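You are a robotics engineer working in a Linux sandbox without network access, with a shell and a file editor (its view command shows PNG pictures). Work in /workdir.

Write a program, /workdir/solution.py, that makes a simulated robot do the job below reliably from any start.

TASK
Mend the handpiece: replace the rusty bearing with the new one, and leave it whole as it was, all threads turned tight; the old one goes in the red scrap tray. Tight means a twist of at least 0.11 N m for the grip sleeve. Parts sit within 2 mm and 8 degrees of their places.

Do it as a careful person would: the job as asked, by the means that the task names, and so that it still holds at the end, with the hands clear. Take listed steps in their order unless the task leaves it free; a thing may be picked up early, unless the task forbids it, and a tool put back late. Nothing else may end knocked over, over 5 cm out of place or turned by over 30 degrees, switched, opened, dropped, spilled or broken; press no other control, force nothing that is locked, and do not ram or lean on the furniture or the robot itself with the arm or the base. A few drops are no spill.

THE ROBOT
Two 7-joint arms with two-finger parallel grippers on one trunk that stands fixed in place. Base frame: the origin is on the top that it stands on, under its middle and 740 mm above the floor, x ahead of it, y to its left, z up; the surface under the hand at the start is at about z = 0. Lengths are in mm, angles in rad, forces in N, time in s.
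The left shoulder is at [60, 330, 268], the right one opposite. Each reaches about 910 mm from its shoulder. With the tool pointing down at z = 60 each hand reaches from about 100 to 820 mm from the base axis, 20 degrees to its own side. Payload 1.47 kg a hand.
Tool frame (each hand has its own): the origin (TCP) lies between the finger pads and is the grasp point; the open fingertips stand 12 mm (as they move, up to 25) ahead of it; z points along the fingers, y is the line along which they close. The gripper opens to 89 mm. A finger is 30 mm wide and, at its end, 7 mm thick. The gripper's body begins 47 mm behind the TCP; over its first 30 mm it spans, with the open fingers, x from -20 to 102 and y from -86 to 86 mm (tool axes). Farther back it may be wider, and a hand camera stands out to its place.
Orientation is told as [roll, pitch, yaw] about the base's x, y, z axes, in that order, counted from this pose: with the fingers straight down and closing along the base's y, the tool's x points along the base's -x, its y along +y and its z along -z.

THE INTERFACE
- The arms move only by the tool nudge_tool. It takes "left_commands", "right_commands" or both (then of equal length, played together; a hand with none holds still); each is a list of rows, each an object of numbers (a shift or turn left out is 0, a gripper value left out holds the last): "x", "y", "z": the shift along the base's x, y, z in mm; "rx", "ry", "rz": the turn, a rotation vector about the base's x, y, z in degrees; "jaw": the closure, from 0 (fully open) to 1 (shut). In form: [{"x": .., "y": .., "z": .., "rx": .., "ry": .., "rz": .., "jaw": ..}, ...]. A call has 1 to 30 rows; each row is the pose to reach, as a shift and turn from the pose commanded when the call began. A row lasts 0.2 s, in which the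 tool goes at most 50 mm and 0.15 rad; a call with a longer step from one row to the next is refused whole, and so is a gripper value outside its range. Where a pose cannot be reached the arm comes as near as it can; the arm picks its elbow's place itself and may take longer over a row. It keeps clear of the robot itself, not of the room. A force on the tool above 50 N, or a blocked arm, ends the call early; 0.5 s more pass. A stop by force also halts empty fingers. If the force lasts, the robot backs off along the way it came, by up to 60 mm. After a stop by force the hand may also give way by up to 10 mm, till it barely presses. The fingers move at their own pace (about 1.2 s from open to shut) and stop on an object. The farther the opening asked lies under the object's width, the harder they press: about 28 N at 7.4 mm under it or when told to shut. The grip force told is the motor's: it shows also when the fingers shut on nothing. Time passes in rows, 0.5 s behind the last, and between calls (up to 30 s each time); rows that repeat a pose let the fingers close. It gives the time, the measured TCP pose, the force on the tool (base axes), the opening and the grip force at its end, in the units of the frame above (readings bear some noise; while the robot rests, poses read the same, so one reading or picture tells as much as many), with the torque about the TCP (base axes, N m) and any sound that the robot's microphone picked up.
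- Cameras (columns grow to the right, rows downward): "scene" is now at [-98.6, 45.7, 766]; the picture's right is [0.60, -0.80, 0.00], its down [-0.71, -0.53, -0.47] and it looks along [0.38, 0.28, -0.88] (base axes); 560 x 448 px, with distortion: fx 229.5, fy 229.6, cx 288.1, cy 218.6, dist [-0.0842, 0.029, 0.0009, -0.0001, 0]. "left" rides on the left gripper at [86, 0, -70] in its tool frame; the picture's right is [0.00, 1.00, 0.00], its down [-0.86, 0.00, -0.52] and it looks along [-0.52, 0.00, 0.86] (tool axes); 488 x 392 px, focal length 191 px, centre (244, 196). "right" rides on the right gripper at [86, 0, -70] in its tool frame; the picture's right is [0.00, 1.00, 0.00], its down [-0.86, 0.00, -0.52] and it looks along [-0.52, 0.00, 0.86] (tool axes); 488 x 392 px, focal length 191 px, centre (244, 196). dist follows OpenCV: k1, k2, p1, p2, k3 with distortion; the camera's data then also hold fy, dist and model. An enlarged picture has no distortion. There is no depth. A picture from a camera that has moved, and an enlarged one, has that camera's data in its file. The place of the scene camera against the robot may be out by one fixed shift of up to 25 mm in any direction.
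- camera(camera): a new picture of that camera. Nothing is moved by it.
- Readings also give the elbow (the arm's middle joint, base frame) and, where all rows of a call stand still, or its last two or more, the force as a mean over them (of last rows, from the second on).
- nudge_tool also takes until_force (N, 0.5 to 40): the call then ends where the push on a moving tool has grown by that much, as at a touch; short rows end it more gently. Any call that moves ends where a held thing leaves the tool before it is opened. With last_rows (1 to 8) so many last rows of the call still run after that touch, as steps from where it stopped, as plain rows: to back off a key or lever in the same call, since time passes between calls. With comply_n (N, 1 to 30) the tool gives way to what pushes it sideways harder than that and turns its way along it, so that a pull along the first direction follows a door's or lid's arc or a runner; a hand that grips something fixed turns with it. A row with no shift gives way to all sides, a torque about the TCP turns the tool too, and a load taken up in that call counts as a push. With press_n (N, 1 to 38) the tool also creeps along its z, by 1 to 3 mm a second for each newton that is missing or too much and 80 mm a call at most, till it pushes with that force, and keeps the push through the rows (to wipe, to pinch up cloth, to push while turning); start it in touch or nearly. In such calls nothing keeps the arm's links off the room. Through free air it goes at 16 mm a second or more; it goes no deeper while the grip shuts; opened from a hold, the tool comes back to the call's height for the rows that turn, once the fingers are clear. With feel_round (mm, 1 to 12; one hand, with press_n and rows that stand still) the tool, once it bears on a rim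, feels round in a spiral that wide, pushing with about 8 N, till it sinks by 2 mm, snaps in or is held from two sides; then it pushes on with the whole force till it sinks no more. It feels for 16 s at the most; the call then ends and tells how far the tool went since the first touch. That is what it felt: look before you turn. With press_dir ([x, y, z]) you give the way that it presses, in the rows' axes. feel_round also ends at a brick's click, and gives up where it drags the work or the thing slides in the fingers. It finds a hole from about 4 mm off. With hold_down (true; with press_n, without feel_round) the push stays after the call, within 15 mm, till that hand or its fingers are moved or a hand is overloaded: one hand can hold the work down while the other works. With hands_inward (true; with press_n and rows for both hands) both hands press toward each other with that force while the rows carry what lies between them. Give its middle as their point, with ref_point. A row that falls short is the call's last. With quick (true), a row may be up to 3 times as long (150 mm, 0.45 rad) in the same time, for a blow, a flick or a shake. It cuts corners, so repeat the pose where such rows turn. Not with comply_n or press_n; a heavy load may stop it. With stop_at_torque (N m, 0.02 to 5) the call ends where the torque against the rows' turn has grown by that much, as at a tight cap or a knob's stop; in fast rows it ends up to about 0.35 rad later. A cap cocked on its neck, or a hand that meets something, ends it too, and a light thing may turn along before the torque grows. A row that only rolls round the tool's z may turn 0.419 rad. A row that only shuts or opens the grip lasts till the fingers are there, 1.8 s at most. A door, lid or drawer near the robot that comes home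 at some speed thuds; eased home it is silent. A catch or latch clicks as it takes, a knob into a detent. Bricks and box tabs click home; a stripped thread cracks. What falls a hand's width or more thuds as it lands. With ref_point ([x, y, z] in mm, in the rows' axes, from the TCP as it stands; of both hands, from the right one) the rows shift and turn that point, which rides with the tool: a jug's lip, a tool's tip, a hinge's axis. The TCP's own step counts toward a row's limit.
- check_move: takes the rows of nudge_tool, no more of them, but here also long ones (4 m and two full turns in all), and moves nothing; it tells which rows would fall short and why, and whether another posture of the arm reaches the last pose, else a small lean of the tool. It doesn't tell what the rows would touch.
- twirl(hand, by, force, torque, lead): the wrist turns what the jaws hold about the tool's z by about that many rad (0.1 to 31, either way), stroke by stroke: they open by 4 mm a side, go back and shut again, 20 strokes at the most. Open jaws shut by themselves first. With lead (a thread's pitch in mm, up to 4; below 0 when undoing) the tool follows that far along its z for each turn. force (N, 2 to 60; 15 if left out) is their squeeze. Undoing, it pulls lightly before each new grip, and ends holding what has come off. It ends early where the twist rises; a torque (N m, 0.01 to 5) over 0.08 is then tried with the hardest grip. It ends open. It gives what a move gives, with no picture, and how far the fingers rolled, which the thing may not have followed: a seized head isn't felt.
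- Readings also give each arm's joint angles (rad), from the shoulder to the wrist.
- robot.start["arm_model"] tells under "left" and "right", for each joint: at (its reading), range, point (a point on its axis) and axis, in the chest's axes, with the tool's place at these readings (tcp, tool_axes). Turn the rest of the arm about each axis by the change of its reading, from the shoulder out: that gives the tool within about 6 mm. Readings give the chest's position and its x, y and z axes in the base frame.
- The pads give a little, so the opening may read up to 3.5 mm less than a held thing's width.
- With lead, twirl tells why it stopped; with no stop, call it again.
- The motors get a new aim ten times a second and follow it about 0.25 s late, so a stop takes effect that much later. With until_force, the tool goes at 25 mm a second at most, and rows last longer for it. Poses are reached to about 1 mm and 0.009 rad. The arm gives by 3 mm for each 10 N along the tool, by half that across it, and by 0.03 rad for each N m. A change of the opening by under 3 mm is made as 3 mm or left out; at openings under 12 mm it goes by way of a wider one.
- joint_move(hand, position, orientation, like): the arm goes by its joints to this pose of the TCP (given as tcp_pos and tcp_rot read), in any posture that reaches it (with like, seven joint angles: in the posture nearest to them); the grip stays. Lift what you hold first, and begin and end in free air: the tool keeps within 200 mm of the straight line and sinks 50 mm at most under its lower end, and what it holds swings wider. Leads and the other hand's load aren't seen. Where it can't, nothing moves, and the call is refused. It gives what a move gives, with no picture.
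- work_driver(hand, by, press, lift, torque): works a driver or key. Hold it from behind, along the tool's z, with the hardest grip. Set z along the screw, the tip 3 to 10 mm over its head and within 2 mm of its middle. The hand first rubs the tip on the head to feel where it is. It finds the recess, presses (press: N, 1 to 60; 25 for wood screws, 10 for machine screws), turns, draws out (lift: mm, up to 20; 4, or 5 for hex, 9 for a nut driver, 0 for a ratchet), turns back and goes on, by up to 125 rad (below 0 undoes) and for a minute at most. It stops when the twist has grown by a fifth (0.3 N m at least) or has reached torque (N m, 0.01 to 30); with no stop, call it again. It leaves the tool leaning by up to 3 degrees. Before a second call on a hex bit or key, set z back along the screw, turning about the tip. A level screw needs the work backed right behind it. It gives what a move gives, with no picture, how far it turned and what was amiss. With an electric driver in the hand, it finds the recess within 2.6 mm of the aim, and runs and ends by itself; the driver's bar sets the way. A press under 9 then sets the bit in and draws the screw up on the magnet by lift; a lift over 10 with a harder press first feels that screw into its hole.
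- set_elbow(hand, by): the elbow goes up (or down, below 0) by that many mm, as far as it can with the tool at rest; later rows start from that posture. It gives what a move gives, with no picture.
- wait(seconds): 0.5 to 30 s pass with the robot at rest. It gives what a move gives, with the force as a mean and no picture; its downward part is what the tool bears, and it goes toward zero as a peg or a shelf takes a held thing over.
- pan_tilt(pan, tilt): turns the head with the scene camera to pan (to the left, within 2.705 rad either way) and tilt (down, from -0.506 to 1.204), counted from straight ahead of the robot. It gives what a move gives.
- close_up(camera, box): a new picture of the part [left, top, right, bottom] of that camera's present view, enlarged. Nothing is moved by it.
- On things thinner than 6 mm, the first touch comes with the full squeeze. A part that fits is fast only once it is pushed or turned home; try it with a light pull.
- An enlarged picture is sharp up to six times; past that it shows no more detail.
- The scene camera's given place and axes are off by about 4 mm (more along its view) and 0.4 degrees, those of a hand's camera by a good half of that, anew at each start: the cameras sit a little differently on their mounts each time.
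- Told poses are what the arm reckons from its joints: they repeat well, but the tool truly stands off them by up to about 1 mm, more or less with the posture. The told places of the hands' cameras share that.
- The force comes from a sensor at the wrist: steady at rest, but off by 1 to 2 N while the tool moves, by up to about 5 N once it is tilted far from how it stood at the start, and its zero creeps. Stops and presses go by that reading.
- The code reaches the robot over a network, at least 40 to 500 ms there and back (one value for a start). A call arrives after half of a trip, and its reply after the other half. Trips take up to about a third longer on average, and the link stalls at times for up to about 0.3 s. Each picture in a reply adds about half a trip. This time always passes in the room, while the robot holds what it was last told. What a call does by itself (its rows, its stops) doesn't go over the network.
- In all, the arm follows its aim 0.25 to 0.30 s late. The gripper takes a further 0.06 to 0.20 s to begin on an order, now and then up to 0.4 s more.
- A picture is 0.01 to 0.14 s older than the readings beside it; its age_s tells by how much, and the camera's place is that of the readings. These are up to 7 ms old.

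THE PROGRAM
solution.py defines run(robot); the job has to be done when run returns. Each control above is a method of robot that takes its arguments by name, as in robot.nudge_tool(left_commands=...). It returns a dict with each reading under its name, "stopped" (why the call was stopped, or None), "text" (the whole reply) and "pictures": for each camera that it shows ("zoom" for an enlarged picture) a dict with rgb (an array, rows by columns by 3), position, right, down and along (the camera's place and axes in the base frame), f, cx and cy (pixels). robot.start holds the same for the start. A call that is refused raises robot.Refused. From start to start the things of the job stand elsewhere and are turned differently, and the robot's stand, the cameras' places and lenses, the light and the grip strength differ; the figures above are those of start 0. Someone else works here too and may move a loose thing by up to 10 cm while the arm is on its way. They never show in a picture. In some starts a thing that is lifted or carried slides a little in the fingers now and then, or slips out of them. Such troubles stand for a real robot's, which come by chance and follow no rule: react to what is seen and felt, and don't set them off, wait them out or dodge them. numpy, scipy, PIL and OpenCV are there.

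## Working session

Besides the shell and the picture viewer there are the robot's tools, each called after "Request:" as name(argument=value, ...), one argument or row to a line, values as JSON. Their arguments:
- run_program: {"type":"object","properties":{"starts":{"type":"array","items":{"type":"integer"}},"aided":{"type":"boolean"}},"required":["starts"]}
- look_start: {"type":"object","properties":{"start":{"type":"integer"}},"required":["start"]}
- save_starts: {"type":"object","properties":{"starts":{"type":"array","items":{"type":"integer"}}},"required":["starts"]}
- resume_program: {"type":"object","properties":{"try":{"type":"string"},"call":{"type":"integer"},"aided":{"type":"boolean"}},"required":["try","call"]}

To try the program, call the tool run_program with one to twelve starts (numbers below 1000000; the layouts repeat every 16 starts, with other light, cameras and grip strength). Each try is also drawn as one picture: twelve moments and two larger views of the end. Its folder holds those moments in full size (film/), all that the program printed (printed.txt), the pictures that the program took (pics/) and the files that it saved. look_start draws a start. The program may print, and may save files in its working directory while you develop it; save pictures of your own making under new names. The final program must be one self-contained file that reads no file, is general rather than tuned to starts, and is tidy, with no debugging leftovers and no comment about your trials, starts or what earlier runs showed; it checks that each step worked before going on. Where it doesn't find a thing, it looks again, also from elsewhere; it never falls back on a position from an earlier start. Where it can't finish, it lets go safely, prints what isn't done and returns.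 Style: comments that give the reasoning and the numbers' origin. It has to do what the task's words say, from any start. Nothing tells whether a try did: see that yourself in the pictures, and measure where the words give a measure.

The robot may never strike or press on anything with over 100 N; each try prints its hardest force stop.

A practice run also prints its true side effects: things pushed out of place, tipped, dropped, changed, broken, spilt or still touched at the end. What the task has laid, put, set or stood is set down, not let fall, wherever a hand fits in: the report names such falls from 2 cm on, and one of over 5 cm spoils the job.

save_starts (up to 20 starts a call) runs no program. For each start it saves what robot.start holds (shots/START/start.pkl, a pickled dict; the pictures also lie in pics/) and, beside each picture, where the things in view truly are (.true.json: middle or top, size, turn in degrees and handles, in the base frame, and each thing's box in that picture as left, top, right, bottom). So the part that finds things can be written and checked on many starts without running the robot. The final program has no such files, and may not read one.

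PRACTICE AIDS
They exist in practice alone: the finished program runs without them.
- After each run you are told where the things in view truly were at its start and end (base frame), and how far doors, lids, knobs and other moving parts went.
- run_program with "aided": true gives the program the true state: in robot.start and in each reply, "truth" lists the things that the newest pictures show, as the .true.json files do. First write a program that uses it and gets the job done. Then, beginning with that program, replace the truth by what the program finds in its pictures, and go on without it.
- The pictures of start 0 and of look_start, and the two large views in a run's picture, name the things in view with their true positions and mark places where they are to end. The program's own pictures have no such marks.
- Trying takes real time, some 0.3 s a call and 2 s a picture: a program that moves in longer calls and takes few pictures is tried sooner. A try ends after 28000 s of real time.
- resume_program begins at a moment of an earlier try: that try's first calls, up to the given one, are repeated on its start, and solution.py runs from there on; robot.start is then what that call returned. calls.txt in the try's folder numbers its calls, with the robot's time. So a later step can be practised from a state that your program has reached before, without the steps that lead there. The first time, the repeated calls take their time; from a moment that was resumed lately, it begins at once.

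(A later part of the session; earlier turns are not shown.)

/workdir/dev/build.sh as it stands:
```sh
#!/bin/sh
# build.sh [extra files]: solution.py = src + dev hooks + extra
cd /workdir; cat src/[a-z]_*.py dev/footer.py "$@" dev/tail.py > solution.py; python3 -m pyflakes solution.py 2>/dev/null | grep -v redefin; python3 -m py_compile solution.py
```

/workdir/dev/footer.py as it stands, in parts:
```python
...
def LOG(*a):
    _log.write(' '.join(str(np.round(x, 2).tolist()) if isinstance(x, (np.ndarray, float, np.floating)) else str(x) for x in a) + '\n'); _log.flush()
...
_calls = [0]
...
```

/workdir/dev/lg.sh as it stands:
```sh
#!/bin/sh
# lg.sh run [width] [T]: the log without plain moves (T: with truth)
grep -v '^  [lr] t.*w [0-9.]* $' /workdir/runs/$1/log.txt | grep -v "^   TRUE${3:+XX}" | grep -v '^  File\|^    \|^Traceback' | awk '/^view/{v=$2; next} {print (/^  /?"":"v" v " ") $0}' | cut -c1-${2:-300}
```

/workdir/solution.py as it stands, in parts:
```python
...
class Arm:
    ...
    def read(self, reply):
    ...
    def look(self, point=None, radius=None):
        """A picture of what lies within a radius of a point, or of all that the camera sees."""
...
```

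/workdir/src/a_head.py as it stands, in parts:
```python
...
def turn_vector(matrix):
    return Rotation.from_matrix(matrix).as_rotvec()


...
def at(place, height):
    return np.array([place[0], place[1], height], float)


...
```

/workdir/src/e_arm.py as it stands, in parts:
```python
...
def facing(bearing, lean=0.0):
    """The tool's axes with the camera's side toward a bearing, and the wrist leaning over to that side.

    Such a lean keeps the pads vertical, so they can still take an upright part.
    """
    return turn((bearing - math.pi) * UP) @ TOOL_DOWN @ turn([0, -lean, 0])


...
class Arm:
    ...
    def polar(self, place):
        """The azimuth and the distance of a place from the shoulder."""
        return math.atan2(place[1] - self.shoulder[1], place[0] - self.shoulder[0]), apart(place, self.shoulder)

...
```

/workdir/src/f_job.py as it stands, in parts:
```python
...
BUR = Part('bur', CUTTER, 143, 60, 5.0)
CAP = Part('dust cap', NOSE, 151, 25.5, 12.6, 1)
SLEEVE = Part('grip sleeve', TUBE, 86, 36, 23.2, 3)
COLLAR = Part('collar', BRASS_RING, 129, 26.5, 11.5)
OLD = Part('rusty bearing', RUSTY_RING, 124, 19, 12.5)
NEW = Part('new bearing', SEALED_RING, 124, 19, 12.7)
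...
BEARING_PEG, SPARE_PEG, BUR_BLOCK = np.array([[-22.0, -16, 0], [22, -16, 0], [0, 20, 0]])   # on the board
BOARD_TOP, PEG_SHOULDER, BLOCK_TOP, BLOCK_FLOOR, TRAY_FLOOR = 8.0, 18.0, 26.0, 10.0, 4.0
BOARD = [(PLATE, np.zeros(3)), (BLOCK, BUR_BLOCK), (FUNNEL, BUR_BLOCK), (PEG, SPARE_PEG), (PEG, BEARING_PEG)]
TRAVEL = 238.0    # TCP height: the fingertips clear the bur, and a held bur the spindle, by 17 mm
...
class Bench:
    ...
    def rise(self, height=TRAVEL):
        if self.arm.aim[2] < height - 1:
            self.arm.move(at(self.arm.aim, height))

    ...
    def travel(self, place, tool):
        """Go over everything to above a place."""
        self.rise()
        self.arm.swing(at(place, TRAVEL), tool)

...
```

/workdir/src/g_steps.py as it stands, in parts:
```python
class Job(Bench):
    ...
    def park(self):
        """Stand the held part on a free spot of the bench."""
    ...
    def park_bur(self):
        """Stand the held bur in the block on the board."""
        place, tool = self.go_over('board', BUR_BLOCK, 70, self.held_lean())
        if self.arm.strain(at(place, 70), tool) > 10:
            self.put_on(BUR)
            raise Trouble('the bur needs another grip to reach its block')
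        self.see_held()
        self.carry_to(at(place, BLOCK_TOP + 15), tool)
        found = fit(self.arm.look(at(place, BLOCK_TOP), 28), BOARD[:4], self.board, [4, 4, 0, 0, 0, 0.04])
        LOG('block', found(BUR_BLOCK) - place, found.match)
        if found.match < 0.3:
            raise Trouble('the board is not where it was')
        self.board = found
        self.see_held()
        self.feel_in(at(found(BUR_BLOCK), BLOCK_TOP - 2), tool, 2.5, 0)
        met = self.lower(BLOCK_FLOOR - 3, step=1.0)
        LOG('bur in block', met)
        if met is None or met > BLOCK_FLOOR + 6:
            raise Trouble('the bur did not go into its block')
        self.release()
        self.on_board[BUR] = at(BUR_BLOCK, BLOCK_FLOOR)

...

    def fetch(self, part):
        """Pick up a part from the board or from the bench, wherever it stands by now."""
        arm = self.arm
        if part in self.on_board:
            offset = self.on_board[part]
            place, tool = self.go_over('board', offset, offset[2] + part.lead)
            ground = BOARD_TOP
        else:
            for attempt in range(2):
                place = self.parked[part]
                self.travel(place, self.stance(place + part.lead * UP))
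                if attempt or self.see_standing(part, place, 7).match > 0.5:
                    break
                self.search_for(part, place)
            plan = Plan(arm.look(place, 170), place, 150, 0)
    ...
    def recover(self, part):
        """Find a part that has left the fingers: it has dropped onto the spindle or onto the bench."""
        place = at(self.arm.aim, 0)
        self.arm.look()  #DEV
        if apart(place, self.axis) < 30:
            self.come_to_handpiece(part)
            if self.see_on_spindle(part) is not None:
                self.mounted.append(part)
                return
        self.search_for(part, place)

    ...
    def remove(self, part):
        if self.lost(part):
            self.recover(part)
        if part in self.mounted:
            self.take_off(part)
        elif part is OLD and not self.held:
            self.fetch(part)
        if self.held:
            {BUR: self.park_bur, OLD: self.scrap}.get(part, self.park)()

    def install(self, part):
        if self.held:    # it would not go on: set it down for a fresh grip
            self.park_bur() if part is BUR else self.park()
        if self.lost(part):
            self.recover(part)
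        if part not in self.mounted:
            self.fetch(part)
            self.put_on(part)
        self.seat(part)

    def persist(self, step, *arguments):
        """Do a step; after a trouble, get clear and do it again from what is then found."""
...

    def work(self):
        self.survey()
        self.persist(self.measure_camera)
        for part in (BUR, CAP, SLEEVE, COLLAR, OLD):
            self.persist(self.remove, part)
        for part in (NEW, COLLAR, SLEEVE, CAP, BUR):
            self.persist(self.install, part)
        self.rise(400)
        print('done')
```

View /workdir/pics/m.png

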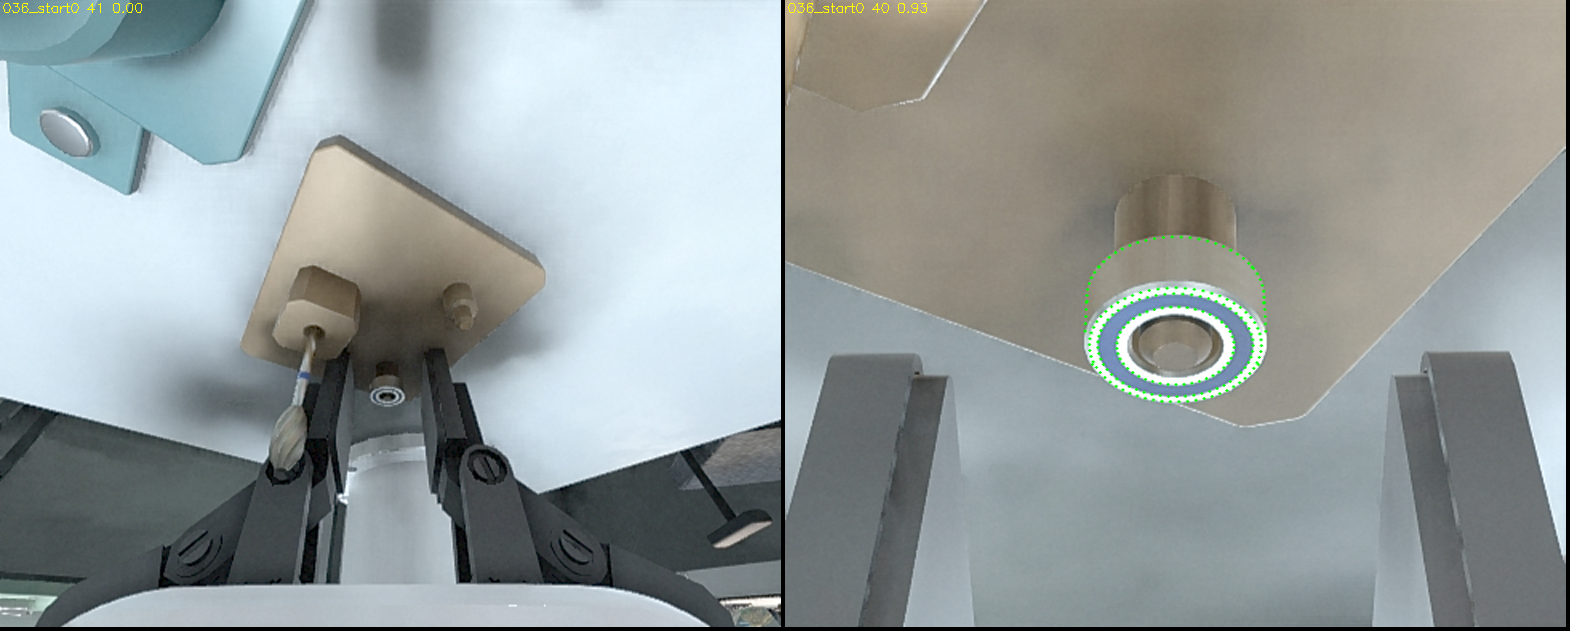

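```bash
cd /workdir && python3 - <<'EOF'
p='src/f_job.py'; s=open(p).read()
s=s.replace("BOARD_TOP, PEG_SHOULDER, BLOCK_TOP, BLOCK_FLOOR, TRAY_FLOOR = 8.0, 18.0, 26.0, 10.0, 4.0","BOARD_TOP, PEG_SHOULDER, BLOCK_TOP, TRAY_FLOOR = 10.0, 18.0, 26.0, 4.0    # the block's hole ends at the board's top")
open(p,'w').write(s)
p='src/g_steps.py'; s=open(p).read()
s=s.replace("BLOCK_FLOOR","BOARD_TOP")
i=s.index("    def work(self):")
s=s[:i]+'''    def get_clear(self):
        """Put down what is still held, and take the hand up and away."""
        for step in (self.put_away, self.rise, lambda: self.rise(400)):
            try:
                step()
            except Trouble as trouble:
                print('While getting clear:', trouble)

    def work(self):
        steps = [('find the handpiece, the parts board and the scrap tray', self.survey),
                 ('measure the camera', self.measure_camera)]
        steps += [('take off the ' + part.name, self.remove, part) for part in (BUR, CAP, SLEEVE, COLLAR, OLD)]
        steps += [('fit the ' + part.name, self.install, part) for part in (NEW, COLLAR, SLEEVE, CAP, BUR)]
        steps = RESUME(self, steps)  #DEV
        try:
            while steps:
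                KEEP(self, steps)  #DEV
                self.persist(*steps[0][1:])
                steps.pop(0)
            print('Done: the new bearing is in, the handpiece is whole and tight, the old bearing is in the tray.')
        except Trouble as trouble:
            print('Stopped: %s. Not done: %s.' % (trouble, '; '.join(step[0] for step in steps)))
        if self.arm:
            self.get_clear()


'''
s=s.replace('''        if self.held:
            {BUR: self.park_bur, OLD: self.scrap}.get(part, self.park)()
''','''        self.put_away()
''').replace('''        if self.held:    # it would not go on: set it down for a fresh grip
            self.park_bur() if part is BUR else self.park()
''','''        self.put_away()    # a part that would not go on is set down for a fresh grip
''').replace('''    def fetch(self, part):''','''    def put_away(self):
        if self.held:
            {BUR: self.park_bur, OLD: self.scrap}.get(self.held, self.park)()

    def fetch(self, part):''').replace('''                self.arm.look()  #DEV
                if not attempts_left:
                    raise
''','''                self.arm.look()  #DEV
                if not attempts_left or not self.arm:
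                    raise
''')
open(p,'w').write(s)
s=open('dev/footer.py').read()
s+='''
_PARTS = {p.name: p for p in (BUR, CAP, SLEEVE, COLLAR, OLD, NEW)}
class _P(_pk.Pickler):
    def persistent_id(s, o):
        if isinstance(o, Part): return ('part', o.name)
        if isinstance(o, _Spy): return ('robot',)
        if isinstance(o, (Pose, Plan, Arm)): return ('obj', type(o).__name__, id(o), {k: v for k, v in o.__dict__.items() if k != 'reply'})
def KEEP(job, steps):
    with open('state_%02d.pkl' % len(steps), 'wb') as f: _P(f).dump(job.__dict__)
    LOG('#### state', len(steps), 'call', _calls[0], steps[0][0])
_FROM = None
def RESUME(job, steps):
    return steps if _FROM is None else steps[-int(_FROM[-6:-4]):]
_jinit = Job.__init__
def _ji(self, robot):
    if _FROM is None: return _jinit(self, robot)
    made = {}
    class U(_pk.Unpickler):
        def persistent_load(s, p):
            if p[0] == 'part': return _PARTS[p[1]]
            if p[0] == 'robot': return robot
            if p[2] not in made:
                o = made[p[2]] = object.__new__(globals()[p[1]]); o.__dict__.update(p[3])
            return made[p[2]]
    self.__dict__.update(U(open(_FROM, 'rb')).load())
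    self.arm.reply = {'stopped': None, 'text': ''}
Job.__init__ = _ji
'''
open('dev/footer.py','w').write(s)
EOF
cat > dev/from.sh <<'EOF'
#!/bin/sh
# from.sh RUN NN [extra]: build solution.py to resume at state NN of RUN; prints the call number
cd /workdir; r=$1; n=$2; shift 2; echo "_FROM='/workdir/runs/$r/state_$n.pkl'" > /tmp/from.py; dev/build.sh /tmp/from.py "$@"; grep "#### state ${n#0} " runs/$r/log.txt
EOF
chmod +x dev/from.sh; dev/build.sh
dev/lg.sh 036_start12 230 | grep -v "^  \|stance\|ease" | awk '/remove dust cap/{f=1} /remove grip/{f=0} /install/{f=1} f' | head -70;  dev/lg.sh 036_start4 230 | grep "TROUBLE\|held\|entry\|press\|twist\|park"
```

```text
v18 ==== step remove dust cap 3
v19 axis [0.03, 0.18, 0.0] 0.71
v20 height dust cap [-0.01, -0.01, 151.1] 0.71
v21 height grip sleeve [-0.13, -0.16, 86.32] 0.53
v22 height dust cap [0.06, 0.08, 152.57] 0.8
v22 spot cost 134.63 [300.0, 302.0]
v24 held dust cap [-0.25, 0.06, 26.53] 0.85 was [-0.25, -0.0, 26.03]
v24 set down dust cap -0.33 0.0
v39 ==== step install new bearing 3
v40 board again [374.28, 222.29, 0.0] 0.7
v41 board fits [0.15, 0.18, 0.73, 0.21]
v42 standing new bearing [356.79, 242.01, 18.0] [-0.1, -0.3, 0.0] 0.85
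v43 held new bearing [0.04, 0.04, 18.55] 0.93 was [0.04, 0.0, 18.8]
v44 axis [0.19, -0.01, -0.0] 0.72
v44 entry new bearing [0.0, -0.0, 0.0] 160.55
v44 down new bearing 122.45
v45 height new bearing [-0.08, -0.1, 124.49] 0.55
v45 ==== step install collar 3
v46 standing collar [382.2, 28.03, 0.0] [0.2, 0.03, 0.0] 0.86
v48 standing collar [382.04, 27.64, 0.0] [0.04, -0.36, 0.0] 0.88
v49 held collar [-0.39, 0.03, 26.63] 0.91 was [-0.39, -0.0, 26.7]
v50 axis [-0.1, 0.11, 0.0] 0.75
v50 entry collar [0.0, -0.0, 0.0] 159.17
v50 down collar 129.27
v51 height collar [0.1, 0.13, 129.02] 0.72
v51 ==== step install grip sleeve 3
v52 standing grip sleeve [398.77, 117.97, 0.0] [0.77, -0.03, 0.0] 0.77
v54 standing grip sleeve [398.18, 117.37, 0.0] [0.18, -0.63, 0.0] 0.69
v55 held grip sleeve [0.07, 0.33, 36.95] 0.77 was [0.07, 0.0, 36.7]
v56 axis [0.3, 0.02, 0.0] 0.66
v56 entry grip sleeve [0.0, -0.0, 0.0] None
v56 down grip sleeve 88.85
v57 height grip sleeve [-0.1, -0.13, 89.21] 0.69
v58 height grip sleeve [-0.28, -0.32, 85.98] 0.61
v58 twist -0.711:-0.01 -0.714:0.17
v58 ==== step install dust cap 3
v59 standing dust cap [301.03, 301.95, 0.0] [1.03, -0.05, 0.0] 0.87
v61 standing dust cap [300.5, 301.84, 0.0] [0.5, -0.16, 0.0] 0.86
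v62 held dust cap [0.23, 0.01, 25.88] 0.9 was [0.23, -0.0, 25.7]
v63 axis [0.15, 0.15, 0.0] 0.64
v63 entry dust cap [0.0, -0.0, 0.0] 159.52
v63 down dust cap 152.22
v64 height dust cap [-0.06, -0.08, 152.2] 0.84
v64 pressed -0.5 True
v64 ==== step install bur 3
v65 board again [376.42, 223.04, 0.0] 0.9
v66 board fits [0.24, 0.25, 0.61, 0.18]
v67 block [-0.14, -0.18, 0.0] 0.61
v69 held bur [0.05, -0.35, 59.78] 0.81 was [0.05, -0.0, 60.4]
v70 axis [-0.06, 0.25, 0.0] 0.73
v70 entry bur [0.0, -0.0, 0.0] None
v70 down bur 143.63
v71 height bur [-0.13, -0.18, 143.36] 0.7
v16 held bur [-0.2, 0.09, 59.82] 0.81 was [-0.2, -0.0, 59.4]
v18 held bur [-0.2, -0.2, 59.76] 0.68 was [-0.2, 0.09, 59.82]
v18 entry bur [0.0, 0.0, 0.0] None
v22 held dust cap [-0.42, 0.03, 25.36] 0.73 was [-0.42, -0.0, 25.5]
  l t320 c125 [214.9, 421.8, 129.9] b114 tilt [-2.0, 4.0] F [0.3, 0.3, 0.0] q137 [-0.7, 0.2, 1.3] w 24.1 fingers rolled: -2.897 | strokes: 2 | stopped: it has come off its thread and is still held
v26 held grip sleeve [0.0, 0.02, 35.83] 0.75 was [0.0, 0.0, 36.1]
v30 held collar [-0.15, 0.0, 27.02] 0.88 was [-0.15, 0.0, 26.9]
v37 held rusty bearing [-0.26, 0.06, 17.13] 0.61 was [-0.26, 0.0, 19.04]
v42 held new bearing [-0.08, 0.0, 19.43] 0.91 was [-0.08, -0.0, 19.3]
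v43 entry new bearing [0.0, 0.0, 0.0] 159.97
v48 held collar [-0.07, 0.15, 26.27] 0.91 was [-0.07, -0.0, 26.5]
v49 entry collar [0.0, 0.0, 0.0] None
v54 held grip sleeve [0.1, 0.03, 36.07] 0.75 was [0.1, 0.0, 35.9]
v55 entry grip sleeve [0.0, 0.0, 0.0] None
  l t893 c374 [214.7, 422.3, 123.2] b28 tilt [5.0, -3.0] F [-0.2, -0.1, 0.3] q137 [-0.4, -0.1, 0.0] w 36.0 fingers rolled: 1.431 | strokes: 3 | stopped: the twist at the wrist rose to the torque asked for
v57 twist 0.486:-0.02 0.480:0.13 0.477:0.14 0.471:0.15
v61 held dust cap [0.23, 0.09, 26.2] 0.77 was [0.23, -0.0, 26.0]
v62 entry dust cap [0.0, 0.0, 0.0] 159.0
v63 pressed -0.3 True
v68 held bur [0.07, 0.2, 59.97] 0.63 was [0.07, -0.0, 60.0]
v69 entry bur [0.0, 0.0, 0.0] None
```

Request:
run_program(
  starts=[0,9,15,8,10,14,17,18,21,23,27,29],
  aided=true,
)

```text
start 0: the program ran to its end; ended at 871 s after 475 calls; force stops 0; side effects: none; picture: runs/037_start0/film.png
truly, at the start (base frame, mm): new bearing middle [158.0, 237.0, 21.0], turned -82.0 degrees; trimming bur middle [265.0, 172.0, 169.0], turned -90.0 degrees; grip sleeve middle [265.0, 172.0, 118.0], turned -90.0 degrees; dust cap middle [265.0, 172.0, 156.0], turned -90.0 degrees; scrap top [225.0, 88.0, 4.0], turned -18.0 degrees; red scrap tray middle [225.0, 88.0, 10.0], turned -18.0 degrees; yellow lower cast middle [249.0, -57.0, 17.0], turned -90.0 degrees; handpiece leaflet middle [584.0, 172.0, 133.0], turned -90.0 degrees
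truly, at the end (base frame, mm): new bearing middle [265.0, 172.0, 127.0], turned -74.0 degrees; trimming bur middle [265.0, 172.0, 169.0], turned -102.0 degrees; grip sleeve middle [265.0, 172.0, 118.0], turned -87.0 degrees; dust cap middle [265.0, 172.0, 156.0], turned -88.0 degrees; scrap top [225.0, 88.0, 4.0], turned -18.0 degrees; red scrap tray middle [225.0, 88.0, 10.0], turned -18.0 degrees; parts board middle [177.0, 217.0, 13.0], turned -82.0 degrees; handpiece leaflet middle [584.0, 172.0, 133.0], turned -90.0 degrees
Done: the new bearing is in, the handpiece is whole and tight, the old bearing is in the tray.

start 9: the program ran to its end; ended at 988 s after 534 calls; force stops 0; side effects: none; picture: runs/037_start9/film.png
truly, at the start (base frame, mm): trimming bur middle [165.0, 172.0, 169.0], turned -90.0 degrees; grip sleeve middle [165.0, 172.0, 118.0], turned -90.0 degrees; dust cap middle [165.0, 172.0, 156.0], turned -90.0 degrees; scrap top [223.0, 96.0, 4.0], turned -143.0 degrees; handpiece leaflet middle [507.0, 167.0, 133.0], turned -90.0 degrees; red scrap tray middle [223.0, 96.0, 10.0], turned -143.0 degrees; upper articulator frame middle [303.0, -100.0, 10.0], turned -90.0 degrees; yellow lower cast middle [149.0, -57.0, 17.0], turned -90.0 degrees
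truly, at the end (base frame, mm): trimming bur middle [165.0, 172.0, 169.0], turned -78.0 degrees; grip sleeve middle [165.0, 172.0, 118.0], turned -133.0 degrees; dust cap middle [165.0, 172.0, 156.0], turned 78.0 degrees; scrap top [223.0, 96.0, 4.0], turned -143.0 degrees; parts board middle [69.0, 181.0, 13.0], turned -84.0 degrees; red scrap tray middle [223.0, 96.0, 10.0], turned -143.0 degrees; plaster mould middle [155.0, -651.0, 14.0], turned -90.0 degrees; guide pin middle [314.0, -554.0, 61.0], turned -90.0 degrees; gold flask bottom middle [155.0, -773.0, 17.0], turned -90.0 degrees
Done: the new bearing is in, the handpiece is whole and tight, the old bearing is in the tray.

start 15: the program ran to its end; ended at 1020 s after 598 calls; force stops 0; side effects: none; picture: runs/037_start15/film.png
truly, at the start (base frame, mm): new bearing middle [191.0, 319.0, 21.0], turned -93.0 degrees; trimming bur middle [265.0, 172.0, 169.0], turned -90.0 degrees; grip sleeve middle [265.0, 172.0, 118.0], turned -90.0 degrees; dust cap middle [265.0, 172.0, 156.0], turned -90.0 degrees; scrap top [351.0, 194.0, 4.0], turned -9.0 degrees
truly, at the end (base frame, mm): new bearing middle [265.0, 172.0, 127.0], turned -144.0 degrees; brass collar middle [449.0, 280.0, 6.0], turned -117.0 degrees; trimming bur middle [227.0, 294.0, 36.0], turned -92.0 degrees; grip sleeve middle [201.0, 49.0, 32.0], turned -132.0 degrees; dust cap middle [312.0, 292.0, 5.0], turned 82.0 degrees; rusty bearing middle [349.0, 194.0, 7.0], turned -57.0 degrees; scrap top [351.0, 194.0, 4.0], turned -9.0 degrees; red scrap tray middle [351.0, 194.0, 10.0], turned -9.0 degrees; handpiece leaflet middle [584.0, 172.0, 133.0], turned -90.0 degrees; parts board middle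 [206.0, 296.0, 13.0], turned -93.0 degrees; yellow lower cast middle [249.0, -57.0, 17.0], turned -90.0 degrees
Stopped: the collar was not found. Not done: fit the collar; fit the grip sleeve; fit the dust cap; fit the bur.

start 8: the program ran to its end; ended at 945 s after 463 calls; force stops 0; side effects: none; picture: runs/037_start8/film.png
truly, at the start (base frame, mm): new bearing middle [211.0, 295.0, 21.0], turned -84.0 degrees; trimming bur middle [265.0, 172.0, 169.0], turned -90.0 degrees; grip sleeve middle [265.0, 172.0, 118.0], turned -90.0 degrees; dust cap middle [265.0, 172.0, 156.0], turned -90.0 degrees; scrap top [302.0, 82.0, 4.0], turned -132.0 degrees; parts board middle [229.0, 275.0, 13.0], turned -84.0 degrees
truly, at the end (base frame, mm): trimming bur middle [265.0, 172.0, 169.0], turned -117.0 degrees; grip sleeve middle [265.0, 172.0, 118.0], turned -66.0 degrees; dust cap middle [265.0, 172.0, 156.0], turned -85.0 degrees; scrap top [302.0, 82.0, 4.0], turned -132.0 degrees; red scrap tray middle [302.0, 82.0, 10.0], turned -132.0 degrees; parts board middle [230.0, 274.0, 13.0], turned -84.0 degrees; handpiece leaflet middle [584.0, 172.0, 133.0], turned -90.0 degrees
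Done: the new bearing is in, the handpiece is whole and tight, the old bearing is in the tray.

start 10: the program ran to its end; ended at 1025 s after 456 calls; force stops 0; side effects: none; picture: runs/037_start10/film.png
truly, at the start (base frame, mm): trimming bur middle [265.0, 222.0, 169.0], turned -90.0 degrees; grip sleeve middle [265.0, 222.0, 118.0], turned -90.0 degrees; dust cap middle [265.0, 222.0, 156.0], turned -90.0 degrees; scrap top [180.0, 204.0, 4.0], turned -161.0 degrees; yellow lower cast middle [249.0, -7.0, 17.0], turned -90.0 degrees
truly, at the end (base frame, mm): trimming bur middle [265.0, 222.0, 169.0], turned -93.0 degrees; grip sleeve middle [265.0, 222.0, 118.0], turned -118.0 degrees; dust cap middle [265.0, 222.0, 156.0], turned -99.0 degrees; rusty bearing middle [178.0, 204.0, 7.0], turned -112.0 degrees; scrap top [180.0, 204.0, 4.0], turned -161.0 degrees; red scrap tray middle [180.0, 204.0, 10.0], turned -161.0 degrees; parts board middle [336.0, 357.0, 13.0], turned -87.0 degrees; handpiece leaflet middle [584.0, 222.0, 133.0], turned -90.0 degrees
Done: the new bearing is in, the handpiece is whole and tight, the old bearing is in the tray.

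start 14: the program ran to its end; ended at 1023 s after 476 calls; force stops 0; side effects: none; picture: runs/037_start14/film.png
truly, at the start (base frame, mm): new bearing middle [234.0, 321.0, 21.0], turned -109.0 degrees; trimming bur middle [265.0, 172.0, 169.0], turned -90.0 degrees; grip sleeve middle [265.0, 172.0, 118.0], turned -90.0 degrees; dust cap middle [265.0, 172.0, 156.0], turned -90.0 degrees; scrap top [199.0, 114.0, 4.0], turned -81.0 degrees; handpiece leaflet middle [584.0, 172.0, 133.0], turned -90.0 degrees; upper articulator frame middle [403.0, -100.0, 10.0], turned -90.0 degrees; yellow lower cast middle [249.0, -57.0, 17.0], turned -90.0 degrees; black mounting plate middle [250.0, -152.0, 7.0], turned -90.0 degrees; red scrap tray middle [199.0, 114.0, 10.0], turned -81.0 degrees
truly, at the end (base frame, mm): new bearing middle [265.0, 172.0, 127.0], turned -111.0 degrees; trimming bur middle [265.0, 172.0, 169.0], turned -104.0 degrees; grip sleeve middle [265.0, 172.0, 118.0], turned -75.0 degrees; dust cap middle [265.0, 172.0, 156.0], turned -86.0 degrees; scrap top [199.0, 114.0, 4.0], turned -81.0 degrees; red scrap tray middle [199.0, 114.0, 10.0], turned -81.0 degrees; parts board middle [241.0, 295.0, 13.0], turned -109.0 degrees; handpiece leaflet middle [584.0, 172.0, 133.0], turned -90.0 degrees
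Done: the new bearing is in, the handpiece is whole and tight, the old bearing is in the tray.

start 17: the program ran to its end; ended at 917 s after 490 calls; force stops 0; side effects: none; picture: runs/037_start17/film.png
truly, at the start (base frame, mm): new bearing middle [214.0, 292.0, 21.0], turned -110.0 degrees; trimming bur middle [265.0, 172.0, 169.0], turned -90.0 degrees; grip sleeve middle [265.0, 172.0, 118.0], turned -90.0 degrees; dust cap middle [265.0, 172.0, 156.0], turned -90.0 degrees; scrap top [187.0, 152.0, 4.0], turned -180.0 degrees; yellow lower cast middle [249.0, -57.0, 17.0], turned -90.0 degrees; handpiece leaflet middle [586.0, 170.0, 133.0], turned -90.0 degrees; red scrap tray middle [187.0, 152.0, 10.0], turned -180.0 degrees
truly, at the end (base frame, mm): new bearing middle [265.0, 172.0, 127.0], turned -111.0 degrees; trimming bur middle [265.0, 172.0, 169.0], turned -106.0 degrees; grip sleeve middle [265.0, 172.0, 118.0], turned -100.0 degrees; dust cap middle [265.0, 172.0, 156.0], turned -81.0 degrees; rusty bearing middle [189.0, 153.0, 7.0], turned 135.0 degrees; scrap top [187.0, 152.0, 4.0], turned -180.0 degrees; red scrap tray middle [187.0, 152.0, 10.0], turned -180.0 degrees; parts board middle [221.0, 267.0, 13.0], turned -110.0 degrees; handpiece leaflet middle [586.0, 170.0, 133.0], turned -90.0 degrees
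Done: the new bearing is in, the handpiece is whole and tight, the old bearing is in the tray.

start 18: the program ran to its end; ended at 1042 s after 460 calls; force stops 0; side effects: none; picture: runs/037_start18/film.png
truly, at the start (base frame, mm): new bearing middle [291.0, 329.0, 21.0], turned -75.0 degrees; trimming bur middle [265.0, 172.0, 169.0], turned -90.0 degrees; grip sleeve middle [265.0, 172.0, 118.0], turned -90.0 degrees; dust cap middle [265.0, 172.0, 156.0], turned -90.0 degrees; scrap top [350.0, 180.0, 4.0], turned -91.0 degrees; parts board middle [312.0, 312.0, 13.0], turned -75.0 degrees; yellow lower cast middle [249.0, -57.0, 17.0], turned -90.0 degrees
truly, at the end (base frame, mm): new bearing middle [265.0, 172.0, 127.0], turned -68.0 degrees; trimming bur middle [265.0, 172.0, 169.0], turned -105.0 degrees; grip sleeve middle [265.0, 172.0, 118.0], turned -124.0 degrees; dust cap middle [265.0, 172.0, 156.0], turned -88.0 degrees; scrap top [350.0, 180.0, 4.0], turned -91.0 degrees; red scrap tray middle [350.0, 180.0, 10.0], turned -91.0 degrees; parts board middle [312.0, 312.0, 13.0], turned -76.0 degrees; handpiece leaflet middle [584.0, 172.0, 133.0], turned -90.0 degrees
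Done: the new bearing is in, the handpiece is whole and tight, the old bearing is in the tray.

start 21: the program ran to its end; ended at 1046 s after 484 calls; force stops 0; side effects: none; picture: runs/037_start21/film.png
truly, at the start (base frame, mm): trimming bur middle [265.0, 172.0, 169.0], turned -90.0 degrees; grip sleeve middle [265.0, 172.0, 118.0], turned -90.0 degrees; dust cap middle [265.0, 172.0, 156.0], turned -90.0 degrees; scrap top [339.0, 105.0, 4.0], turned -142.0 degrees
truly, at the end (base frame, mm): trimming bur middle [265.0, 172.0, 169.0], turned -102.0 degrees; grip sleeve middle [265.0, 172.0, 118.0], turned -79.0 degrees; dust cap middle [265.0, 172.0, 156.0], turned -89.0 degrees; scrap top [339.0, 105.0, 4.0], turned -142.0 degrees; red scrap tray middle [339.0, 105.0, 10.0], turned -142.0 degrees; parts board middle [341.0, 295.0, 13.0], turned -75.0 degrees
Done: the new bearing is in, the handpiece is whole and tight, the old bearing is in the tray.

start 23: the program ran to its end; ended at 872 s after 450 calls; force stops 0; side effects: none; picture: runs/037_start23/film.png
truly, at the start (base frame, mm): trimming bur middle [265.0, 172.0, 169.0], turned -90.0 degrees; grip sleeve middle [265.0, 172.0, 118.0], turned -90.0 degrees; dust cap middle [265.0, 172.0, 156.0], turned -90.0 degrees; scrap top [233.0, 79.0, 4.0], turned -176.0 degrees; yellow lower cast middle [249.0, -57.0, 17.0], turned -90.0 degrees; red scrap tray middle [233.0, 79.0, 10.0], turned -176.0 degrees; parts board middle [405.0, 163.0, 13.0], turned -128.0 degrees; upper articulator frame middle [403.0, -100.0, 10.0], turned -90.0 degrees; black mounting plate middle [250.0, -152.0, 7.0], turned -90.0 degrees; handpiece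 leaflet middle [597.0, 173.0, 133.0], turned -90.0 degrees
truly, at the end (base frame, mm): trimming bur middle [265.0, 172.0, 169.0], turned -96.0 degrees; grip sleeve middle [265.0, 172.0, 118.0], turned -122.0 degrees; dust cap middle [265.0, 172.0, 156.0], turned -89.0 degrees; scrap top [233.0, 79.0, 4.0], turned -176.0 degrees; red scrap tray middle [233.0, 79.0, 10.0], turned -176.0 degrees; parts board middle [404.0, 162.0, 13.0], turned -128.0 degrees
Done: the new bearing is in, the handpiece is whole and tight, the old bearing is in the tray.

start 27: the program ran to its end; ended at 851 s after 446 calls; force stops 0; side effects: none; picture: runs/037_start27/film.png
truly, at the start (base frame, mm): trimming bur middle [265.0, 172.0, 169.0], turned -90.0 degrees; grip sleeve middle [265.0, 172.0, 118.0], turned -90.0 degrees; dust cap middle [265.0, 172.0, 156.0], turned -90.0 degrees; scrap top [228.0, 82.0, 4.0], turned 140.0 degrees; yellow lower cast middle [249.0, -57.0, 17.0], turned -90.0 degrees; red scrap tray middle [228.0, 82.0, 10.0], turned 140.0 degrees
truly, at the end (base frame, mm): trimming bur middle [265.0, 172.0, 169.0], turned -98.0 degrees; grip sleeve middle [265.0, 172.0, 118.0], turned -89.0 degrees; dust cap middle [265.0, 172.0, 156.0], turned -89.0 degrees; scrap top [228.0, 82.0, 4.0], turned 140.0 degrees; parts board middle [347.0, 210.0, 13.0], turned -63.0 degrees; red scrap tray middle [228.0, 82.0, 10.0], turned 140.0 degrees; handpiece leaflet middle [584.0, 172.0, 133.0], turned -90.0 degrees
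Done: the new bearing is in, the handpiece is whole and tight, the old bearing is in the tray.

start 29: the program ran to its end; ended at 999 s after 456 calls; force stops 0; side effects: none; picture: runs/037_start29/film.png
truly, at the start (base frame, mm): trimming bur middle [265.0, 222.0, 169.0], turned -90.0 degrees; grip sleeve middle [265.0, 222.0, 118.0], turned -90.0 degrees; dust cap middle [265.0, 222.0, 156.0], turned -90.0 degrees; scrap top [351.0, 201.0, 4.0], turned -133.0 degrees; yellow lower cast middle [249.0, -7.0, 17.0], turned -90.0 degrees
truly, at the end (base frame, mm): trimming bur middle [265.0, 222.0, 169.0], turned -93.0 degrees; grip sleeve middle [265.0, 222.0, 118.0], turned -83.0 degrees; dust cap middle [265.0, 222.0, 156.0], turned -98.0 degrees; scrap top [351.0, 201.0, 4.0], turned -133.0 degrees; red scrap tray middle [351.0, 201.0, 10.0], turned -133.0 degrees; parts board middle [310.0, 336.0, 13.0], turned -105.0 degrees; handpiece leaflet middle [584.0, 222.0, 133.0], turned -90.0 degrees
Done: the new bearing is in, the handpiece is whole and tight, the old bearing is in the tray.
```

```bash
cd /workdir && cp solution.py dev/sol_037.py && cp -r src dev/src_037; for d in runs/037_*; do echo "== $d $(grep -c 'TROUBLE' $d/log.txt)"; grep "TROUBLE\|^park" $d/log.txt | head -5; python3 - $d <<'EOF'
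import sys,re
for l in open(sys.argv[1]+'/log.txt'):
    m=re.match(r'held (.*?) (\[.*?\]) ([\d.-]+) was (\[.*\])',l)
    if m:
        a,b=eval(m[2]),eval(m[4])
        if abs(a[2]-b[2])>1.3 or float(m[3])<0.5: print('  ',l.strip())
    if l.startswith('entry') and '0.0, 0.0, 0.0' not in l.replace('-0.0','0.0'): print('  ',l.strip())
EOF
done; awk '/==== step install collar 3/{f=1} f' runs/037_start15/log.txt | head -60 | cut -c1-200
```

```text
== runs/037_start0 0
park the spot is taken
== runs/037_start10 0
   held grip sleeve [-0.3, 0.16, 46.14] 0.86 was [-0.3, -0.0, 36.3]
== runs/037_start14 0
== runs/037_start15 6
park the hand was stopped on its way to [372. 286. 238.]
TROUBLE the collar is no longer in the fingers
TROUBLE the collar was not found
TROUBLE the collar was not found
TROUBLE the collar was not found
   held grip sleeve [-0.0, 0.16, 34.45] 0.84 was [0.0, 0.0, 36.19]
== runs/037_start17 1
TROUBLE the collar is not where it was
   held bur [-0.0, -0.35, 58.2] 0.54 was [-0.0, -0.0, 59.9]
== runs/037_start18 0
== runs/037_start21 0
== runs/037_start23 0
== runs/037_start27 0
== runs/037_start29 0
== runs/037_start8 0
== runs/037_start9 0
   held collar [0.1, 0.01, 24.6] 0.77 was [0.1, -0.0, 26.1]
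==== step install collar 3
stance [276.57, 272.38, 26.5] 0.77 0.0 3.43
  l t756 c389 [262.6, 173.2, 238.3] b-37 tilt [2.0, 3.0] F [-0.6, 0.4, -0.4] q137 [1.7, -0.7, 0.7] w 26.3 
  l t760 c390 [276.5, 272.2, 237.6] b29 tilt [-2.0, -6.0] F [-0.4, -0.1, -0.8] q137 [1.2, -0.6, 1.4] w 26.3 
  l t761 c391 [276.6, 271.9, 237.7] b29 tilt [-2.0, -6.0] F [-0.5, 0.1, -0.6] q137 [1.2, -0.6, 1.4] w 26.3 
view 115
standing collar [281.46, 271.21, 0.0] [4.89, -1.18, 0.0] 0.04
  l t766 c393 [276.6, 271.4, 238.5] b-107 tilt [1.0, -2.0] F [-0.9, 0.0, -0.9] q137 [1.8, -0.7, -0.5] w 26.3 
  l t768 c394 [276.6, 271.6, 238.4] b-106 tilt [-1.0, -2.0] F [-0.8, -0.1, -0.9] q137 [1.8, -0.7, -0.5] w 26.3 
view 116
view 117
standing collar [449.54, 280.49, 0.0] [2.94, 1.09, 0.0] 0.36
view 118
standing collar [171.29, 262.27, 0.0] [-7.31, 6.87, 0.0] 0.29
view 119
standing collar [258.62, 372.96, 0.0] [-5.98, -6.44, 0.0] 0.13
view 120
standing collar [188.02, 323.95, 0.0] [-2.58, 4.55, 0.0] 0.33
view 121
standing collar [230.47, 388.63, 0.0] [5.87, 7.23, 0.0] 0.18
  l t779 c401 [276.5, 272.5, 237.2] b77 tilt [3.0, -1.0] F [-0.9, 0.4, -0.4] q137 [0.9, -0.5, 2.1] w 26.3 
  l t780 c402 [276.5, 272.4, 237.3] b77 tilt [4.0, -1.0] F [-0.7, 0.4, -0.5] q137 [0.9, -0.5, 2.1] w 26.3 
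view 122
view 123
standing collar [448.78, 279.51, 0.0] [2.25, -0.93, 0.0] 0.45
view 124
standing collar [175.47, 378.6, 0.0] [-9.06, -3.84, 0.0] 0.13
view 125
standing collar [183.97, 271.26, 0.0] [-2.57, -3.18, 0.0] 0.34
view 126
standing collar [287.0, 377.7, 0.0] [-1.53, -6.74, 0.0] 0.11
view 127
standing collar [313.44, 388.8, 0.0] [2.9, 6.36, 0.0] 0.13
  l t789 c409 [411.8, 236.8, 237.8] b-15 tilt [-8.0, 4.0] F [-0.7, 0.5, -0.9] q137 [1.6, -1.0, 0.6] w 26.3 
  l t790 c410 [411.7, 236.8, 237.8] b-15 tilt [-7.0, 3.0] F [-0.8, 0.3, -1.2] q137 [1.6, -1.0, 0.7] w 26.3 
view 128
view 129
standing collar [449.22, 279.54, 0.0] [1.39, -0.94, 0.0] 0.42
view 130
standing collar [531.41, 351.67, 0.0] [-2.42, -6.81, 0.0] 0.18
view 131
standing collar [357.36, 373.78, 0.0] [-8.47, -6.7, 0.0] 0.12
view 132
standing collar [414.25, 388.63, 0.0] [-9.58, 8.16, 0.0] 0.13
view 133
standing collar [392.41, 373.47, 0.0] [8.58, -7.0, 0.0] 0.11
  l t797 c417 [224.7, 287.2, 237.7] b-15 tilt [6.0, 3.0] F [-0.6, 0.1, -0.6] q137 [1.2, -0.5, 0.7] w 26.3 
  l t799 c418 [225.0, 286.8, 237.9] b-15 tilt [1.0, 2.0] F [-0.8, 0.4, -0.5] q137 [1.2, -0.5, 0.7] w 26.3 
view 134
view 135
standing collar [204.81, 389.27, 0.0] [-1.89, 6.07, 0.0] 0.14
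view 136
standing collar [235.37, 257.83, 0.0] [-5.33, -1.37, 0.0] 0.31
view 137
standing collar [183.43, 274.55, 0.0] [-3.27, -0.65, 0.0] 0.4
view 138
standing collar [239.58, 330.06, 0.0] [-5.12, 4.86, 0.0] 0.34
view 139
standing collar [154.7, 389.6, 0.0] [2.0, 8.4, 0.0] 0.15
  l t806 c425 [177.5, 172.4, 238.3] b-53 tilt [-11.0, 3.0] F [-0.8, -0.2, -0.8] q137 [1.6, -0.5, 0.5] w 26.3 
```

```bash
cd /workdir && awk '/==== step remove collar 3/{f=1} /==== step remove rusty/{f=0} f' runs/037_start15/log.txt | awk '/^spot cost/{g=1} g' | head -24 | cut -c1-330; grep -n "brass collar\|^standing collar.* 0\.[5-9]" runs/037_start15/log.txt | cut -c1-200 | head -20; echo; grep -B6 -A3 "TROUBLE" runs/037_start17/log.txt | cut -c1-200; grep "standing collar" runs/037_start17/log.txt; grep -B12 "held grip sleeve.*46.14" runs/037_start10/log.txt | cut -c1-200
```

```text
spot cost 156.73 [372.0, 286.0]
stance [372.0, 286.0, 26.5] -1.53 -0.0 21.21
   TRUE brass collar [265, 172, 216] tilt 0
  l t400 c184 [264.7, 171.8, 238.1] b-38 tilt [-7.0, -1.0] F [0.3, 0.7, 0.2] q137 [1.7, -0.7, 0.7] w 11.9 
   TRUE brass collar [372, 287, 215] tilt 0
  l t402 c185 [372.1, 286.4, 237.7] b-96 tilt [-2.0, 2.0] F [-0.9, 0.9, 0.2] q137 [1.7, -0.9, -0.5] w 11.9 
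  l t404 c186 [372.1, 286.1, 237.6] b-96 tilt [-5.0, 2.0] F [-0.4, 0.3, 0.1] q137 [1.7, -0.9, -0.5] w 11.9 
view 31
stance [372.0, 286.0, 26.5] 1.07 -0.0 15.92
   TRUE brass collar [450, 280, 6] tilt 96
  l t409 c188 [372.2, 285.7, 238.3] b34 tilt [0.0, 0.0] F [-0.3, 0.8, 0.3] q137 [1.4, -0.9, 1.4] w 0.0 heard: thud | stopped in row 19 (left hand): the held thing left the tool; the commanded pose is now the measured one
park the hand was stopped on its way to [372. 286. 238.]
spot cost 167.85 [412.0, 92.0]
stance [412.0, 92.0, 26.5] 0.0 -0.0 30.0
   TRUE brass collar [449, 280, 6] tilt 90; articulator leaflet [629, -270, 133] tilt 0
  l t412 c189 [411.8, 91.4, 238.0] b-34 tilt [-2.0, 1.0] F [-0.3, 0.8, 0.4] q137 [2.2, -1.2, 0.6] w 0.0 
TROUBLE the collar is no longer in the fingers
  l t414 c190 [411.7, 91.6, 238.0] b-34 tilt [-2.0, 1.0] F [-0.4, 0.8, 0.5] q137 [2.2, -1.2, 0.6] w 0.0 
view 32
==== step remove collar 2
view 33
  l t419 c193 [411.9, 91.9, 238.2] b-126 tilt [0.0, -3.0] F [-0.4, 0.8, 0.2] q137 [2.3, -1.2, -0.8] w 0.0 
  l t420 c194 [411.5, 92.2, 237.9] b-126 tilt [2.0, -1.0] F [-0.2, 1.0, -0.1] q137 [2.3, -1.2, -0.8] w 0.0 
view 34
253:   TRUE brass collar [265, 172, 133] tilt 0; rusty bearing [265, 172, 127] tilt 0
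292:   TRUE brass collar [265, 172, 134] tilt 0
294:   TRUE brass collar [265, 172, 135] tilt 0
297:   TRUE brass collar [265, 172, 168] tilt 0
299:   TRUE brass collar [265, 172, 180] tilt 0
303:   TRUE brass collar [265, 172, 216] tilt 0
305:   TRUE brass collar [372, 287, 215] tilt 0
310:   TRUE brass collar [450, 280, 6] tilt 96
315:   TRUE brass collar [449, 280, 6] tilt 90; articulator leaflet [629, -270, 133] tilt 0
356:standing collar [449.43, 279.98, 0.0] [1.42, 0.53, 0.0] 0.43
373:standing collar [206.12, 57.11, 0.0] [-7.81, 0.96, 0.0] 0.17
457:standing collar [276.57, 272.38, 0.0] [-0.53, -2.72, 0.0] 0.57
762:standing collar [449.84, 279.05, 0.0] [3.05, 0.51, 0.0] 0.35
848:standing collar [448.97, 279.0, 0.0] [2.31, 0.58, 0.0] 0.38
934:standing collar [450.24, 278.83, 0.0] [3.61, 0.51, 0.0] 0.38
994:standing collar [47.96, 13.88, 0.0] [-1.6, 0.64, 0.0] 0.16

  l t562 c291 [222.0, 48.5, 48.2] b-78 tilt [0.0, 0.0] F [0.9, -0.2, 0.5] q137 [2.4, -1.5, 0.5] w 26.3 
  l t564 c292 [221.9, 48.4, 48.3] b-78 tilt [-2.0, -0.0] F [0.8, 0.0, 0.4] q137 [2.4, -1.5, 0.5] w 26.3 
  l t564 c293 [221.9, 48.4, 48.3] b-78 tilt [-2.0, -0.0] F [0.9, -0.1, 0.4] q137 [2.4, -1.5, 0.5] w 26.3 
  l t566 c294 [222.3, 47.4, 48.3] b-78 tilt [-2.0, -0.0] F [0.9, 0.0, 0.4] q137 [2.4, -1.5, 0.5] w 26.3 
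view 47
standing collar [221.33, 50.81, 0.0] [-0.67, 2.81, 0.0] 0.08
TROUBLE the collar is not where it was
view 48
  l t568 c297 [221.8, 48.0, 238.2] b-78 tilt [0.0, -2.0] F [0.9, -0.1, 0.1] q137 [2.2, -0.9, 0.3] w 26.3 
==== step install collar 2
standing collar [222.0, 47.73, 0.0] [0.0, -0.27, 0.0] 0.9
standing collar [221.33, 50.81, 0.0] [-0.67, 2.81, 0.0] 0.08
standing collar [216.75, 51.78, 0.0] [-5.25, 3.78, 0.0] 0.06
standing collar [168.49, 72.57, 0.0] [0.41, 0.65, 0.0] 0.92
standing collar [230.79, -131.86, 0.0] [-5.29, -9.78, 0.0] 0.19
standing collar [263.63, -127.98, 0.0] [3.55, -5.9, 0.0] 0.18
standing collar [270.17, -84.51, 0.0] [-3.91, -2.43, 0.0] 0.26
standing collar [154.47, 128.72, 0.0] [8.39, 8.8, 0.0] 0.2
standing collar [326.76, -93.71, 0.0] [0.68, -5.63, 0.0] 0.19
standing collar [168.38, 72.64, 0.0] [-0.11, 0.06, 0.0] 0.94
  l t707 c325 [385.9, 140.1, 104.2] b-30 tilt [-3.0, 6.0] F [0.0, 0.3, 0.1] q137 [0.3, 0.2, -0.0] w 37.7 
  l t712 c326 [386.0, 139.7, 36.2] b-30 tilt [4.0, 3.0] F [0.1, 0.4, 0.0] q137 [0.3, 0.2, 0.0] w 37.7 
  l t713 c327 [386.0, 139.7, 36.3] b-30 tilt [4.0, 3.0] F [0.0, 0.1, 0.1] q137 [0.3, 0.2, 0.0] w 23.3 
   TRUE grip sleeve [386, 139, 48] tilt 0
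  l t716 c328 [385.8, 139.6, 62.5] b-30 tilt [4.0, 3.0] F [0.2, 0.4, -0.1] q137 [0.3, 0.2, 0.0] w 22.3 
stance [265.4, 222.16, 120.0] 0.0 -0.0 30.0
   TRUE grip sleeve [386, 140, 224] tilt 0
  l t718 c329 [385.8, 140.2, 238.2] b-30 tilt [3.0, 2.0] F [0.1, 0.3, -0.6] q137 [0.3, 0.2, -0.1] w 22.3 
   TRUE grip sleeve [266, 222, 224] tilt 0
  l t721 c330 [265.8, 222.1, 237.7] b-28 tilt [3.0, -4.0] F [0.1, 0.3, -0.1] q137 [0.3, 0.1, -0.1] w 22.3 
  l t723 c331 [265.9, 222.0, 237.8] b-28 tilt [3.0, -4.0] F [-0.1, 0.3, -0.2] q137 [0.3, 0.1, -0.1] w 22.3 
view 52
held grip sleeve [-0.3, 0.16, 46.14] 0.86 was [-0.3, -0.0, 36.3]
```

```bash
cd /workdir
python3 - <<'EOF'
import pickle
s=pickle.load(open('/workdir/shots/0/start.pkl','rb')); print(s['arm_model']['left']['range'])
EOF
grep "#### state" runs/037_start15/log.txt
cat > dev/x_reach.py <<'EOF'

def _work(self):
    arm = self.arm
    def can(poses):
        rows = []
        for place, tool in poses:
            n = np.r_[place - arm.aim, np.degrees(turn_vector(tool @ arm.aim_tool.T))]
            rows.append(dict(zip(('x', 'y', 'z', 'rx', 'ry', 'rz'), n.tolist())))
        r = arm.robot.check_move(left_commands=rows)
        return r
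    first = True
    for name, place, lean in (('hp', at(self.axis, 185), -1.55), ('hp4', np.array([215, 422, 185.]), -1.55), ('hp9', np.array([165, 172, 185.]), -1.55),
                              ('b1', np.array([380, 170, 26.]), -0.95), ('b2', np.array([180, 60, 26.]), -0.95), ('b3', np.array([310, 280, 26.]), -0.95), ('b4', np.array([400, 20, 26.]), -0.95)):
        az = arm.polar(place)[0]
        self.travel(place, facing(az))
        out = []
        for roll in np.arange(-2.8, 2.81, 0.4):
            top = at(place, TRAVEL)
            poses = [(top, facing(az + roll * k / 4)) for k in (1, 2, 3, 4)] + [(top, facing(az + roll, lean * k / 4)) for k in (1, 2, 3, 4)] + [(place, facing(az + roll, lean))]
            r = can(poses); t = r['text']
            if first and 'short' in t: LOG({k: v for k, v in r.items() if k != 'pictures'}); first = False
            import re
            out.append('%.1f:%s' % (roll, 'ok' if 'short' not in t else re.sub(r'\s+', ' ', t[t.index('short') - 30:])[:70]))
        LOG('REACH', name, '%.0f' % arm.polar(place)[1], '\n   ' + '\n   '.join(out))
Job.work = _work
EOF
dev/from.sh 037_start15 07 dev/x_reach.py
```

```text
[[-3.05433, 3.05433], [-2.02458, 2.05949], [-3.05433, 3.05433], [-0.05236, 3.15905], [-3.05433, 3.05433], [-1.65806, 3.10669], [-3.05433, 3.05433]]
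#### state 12 call 0 find the handpiece, the parts board and the scrap tray
#### state 11 call 7 measure the camera
#### state 10 call 30 take off the bur
#### state 9 call 58 take off the dust cap
#### state 8 call 136 take off the grip sleeve
#### state 7 call 167 take off the collar
#### state 6 call 278 take off the rusty bearing
#### state 5 call 337 fit the new bearing
#### state 4 call 388 fit the collar
#### state 7 call 167 take off the collar
```

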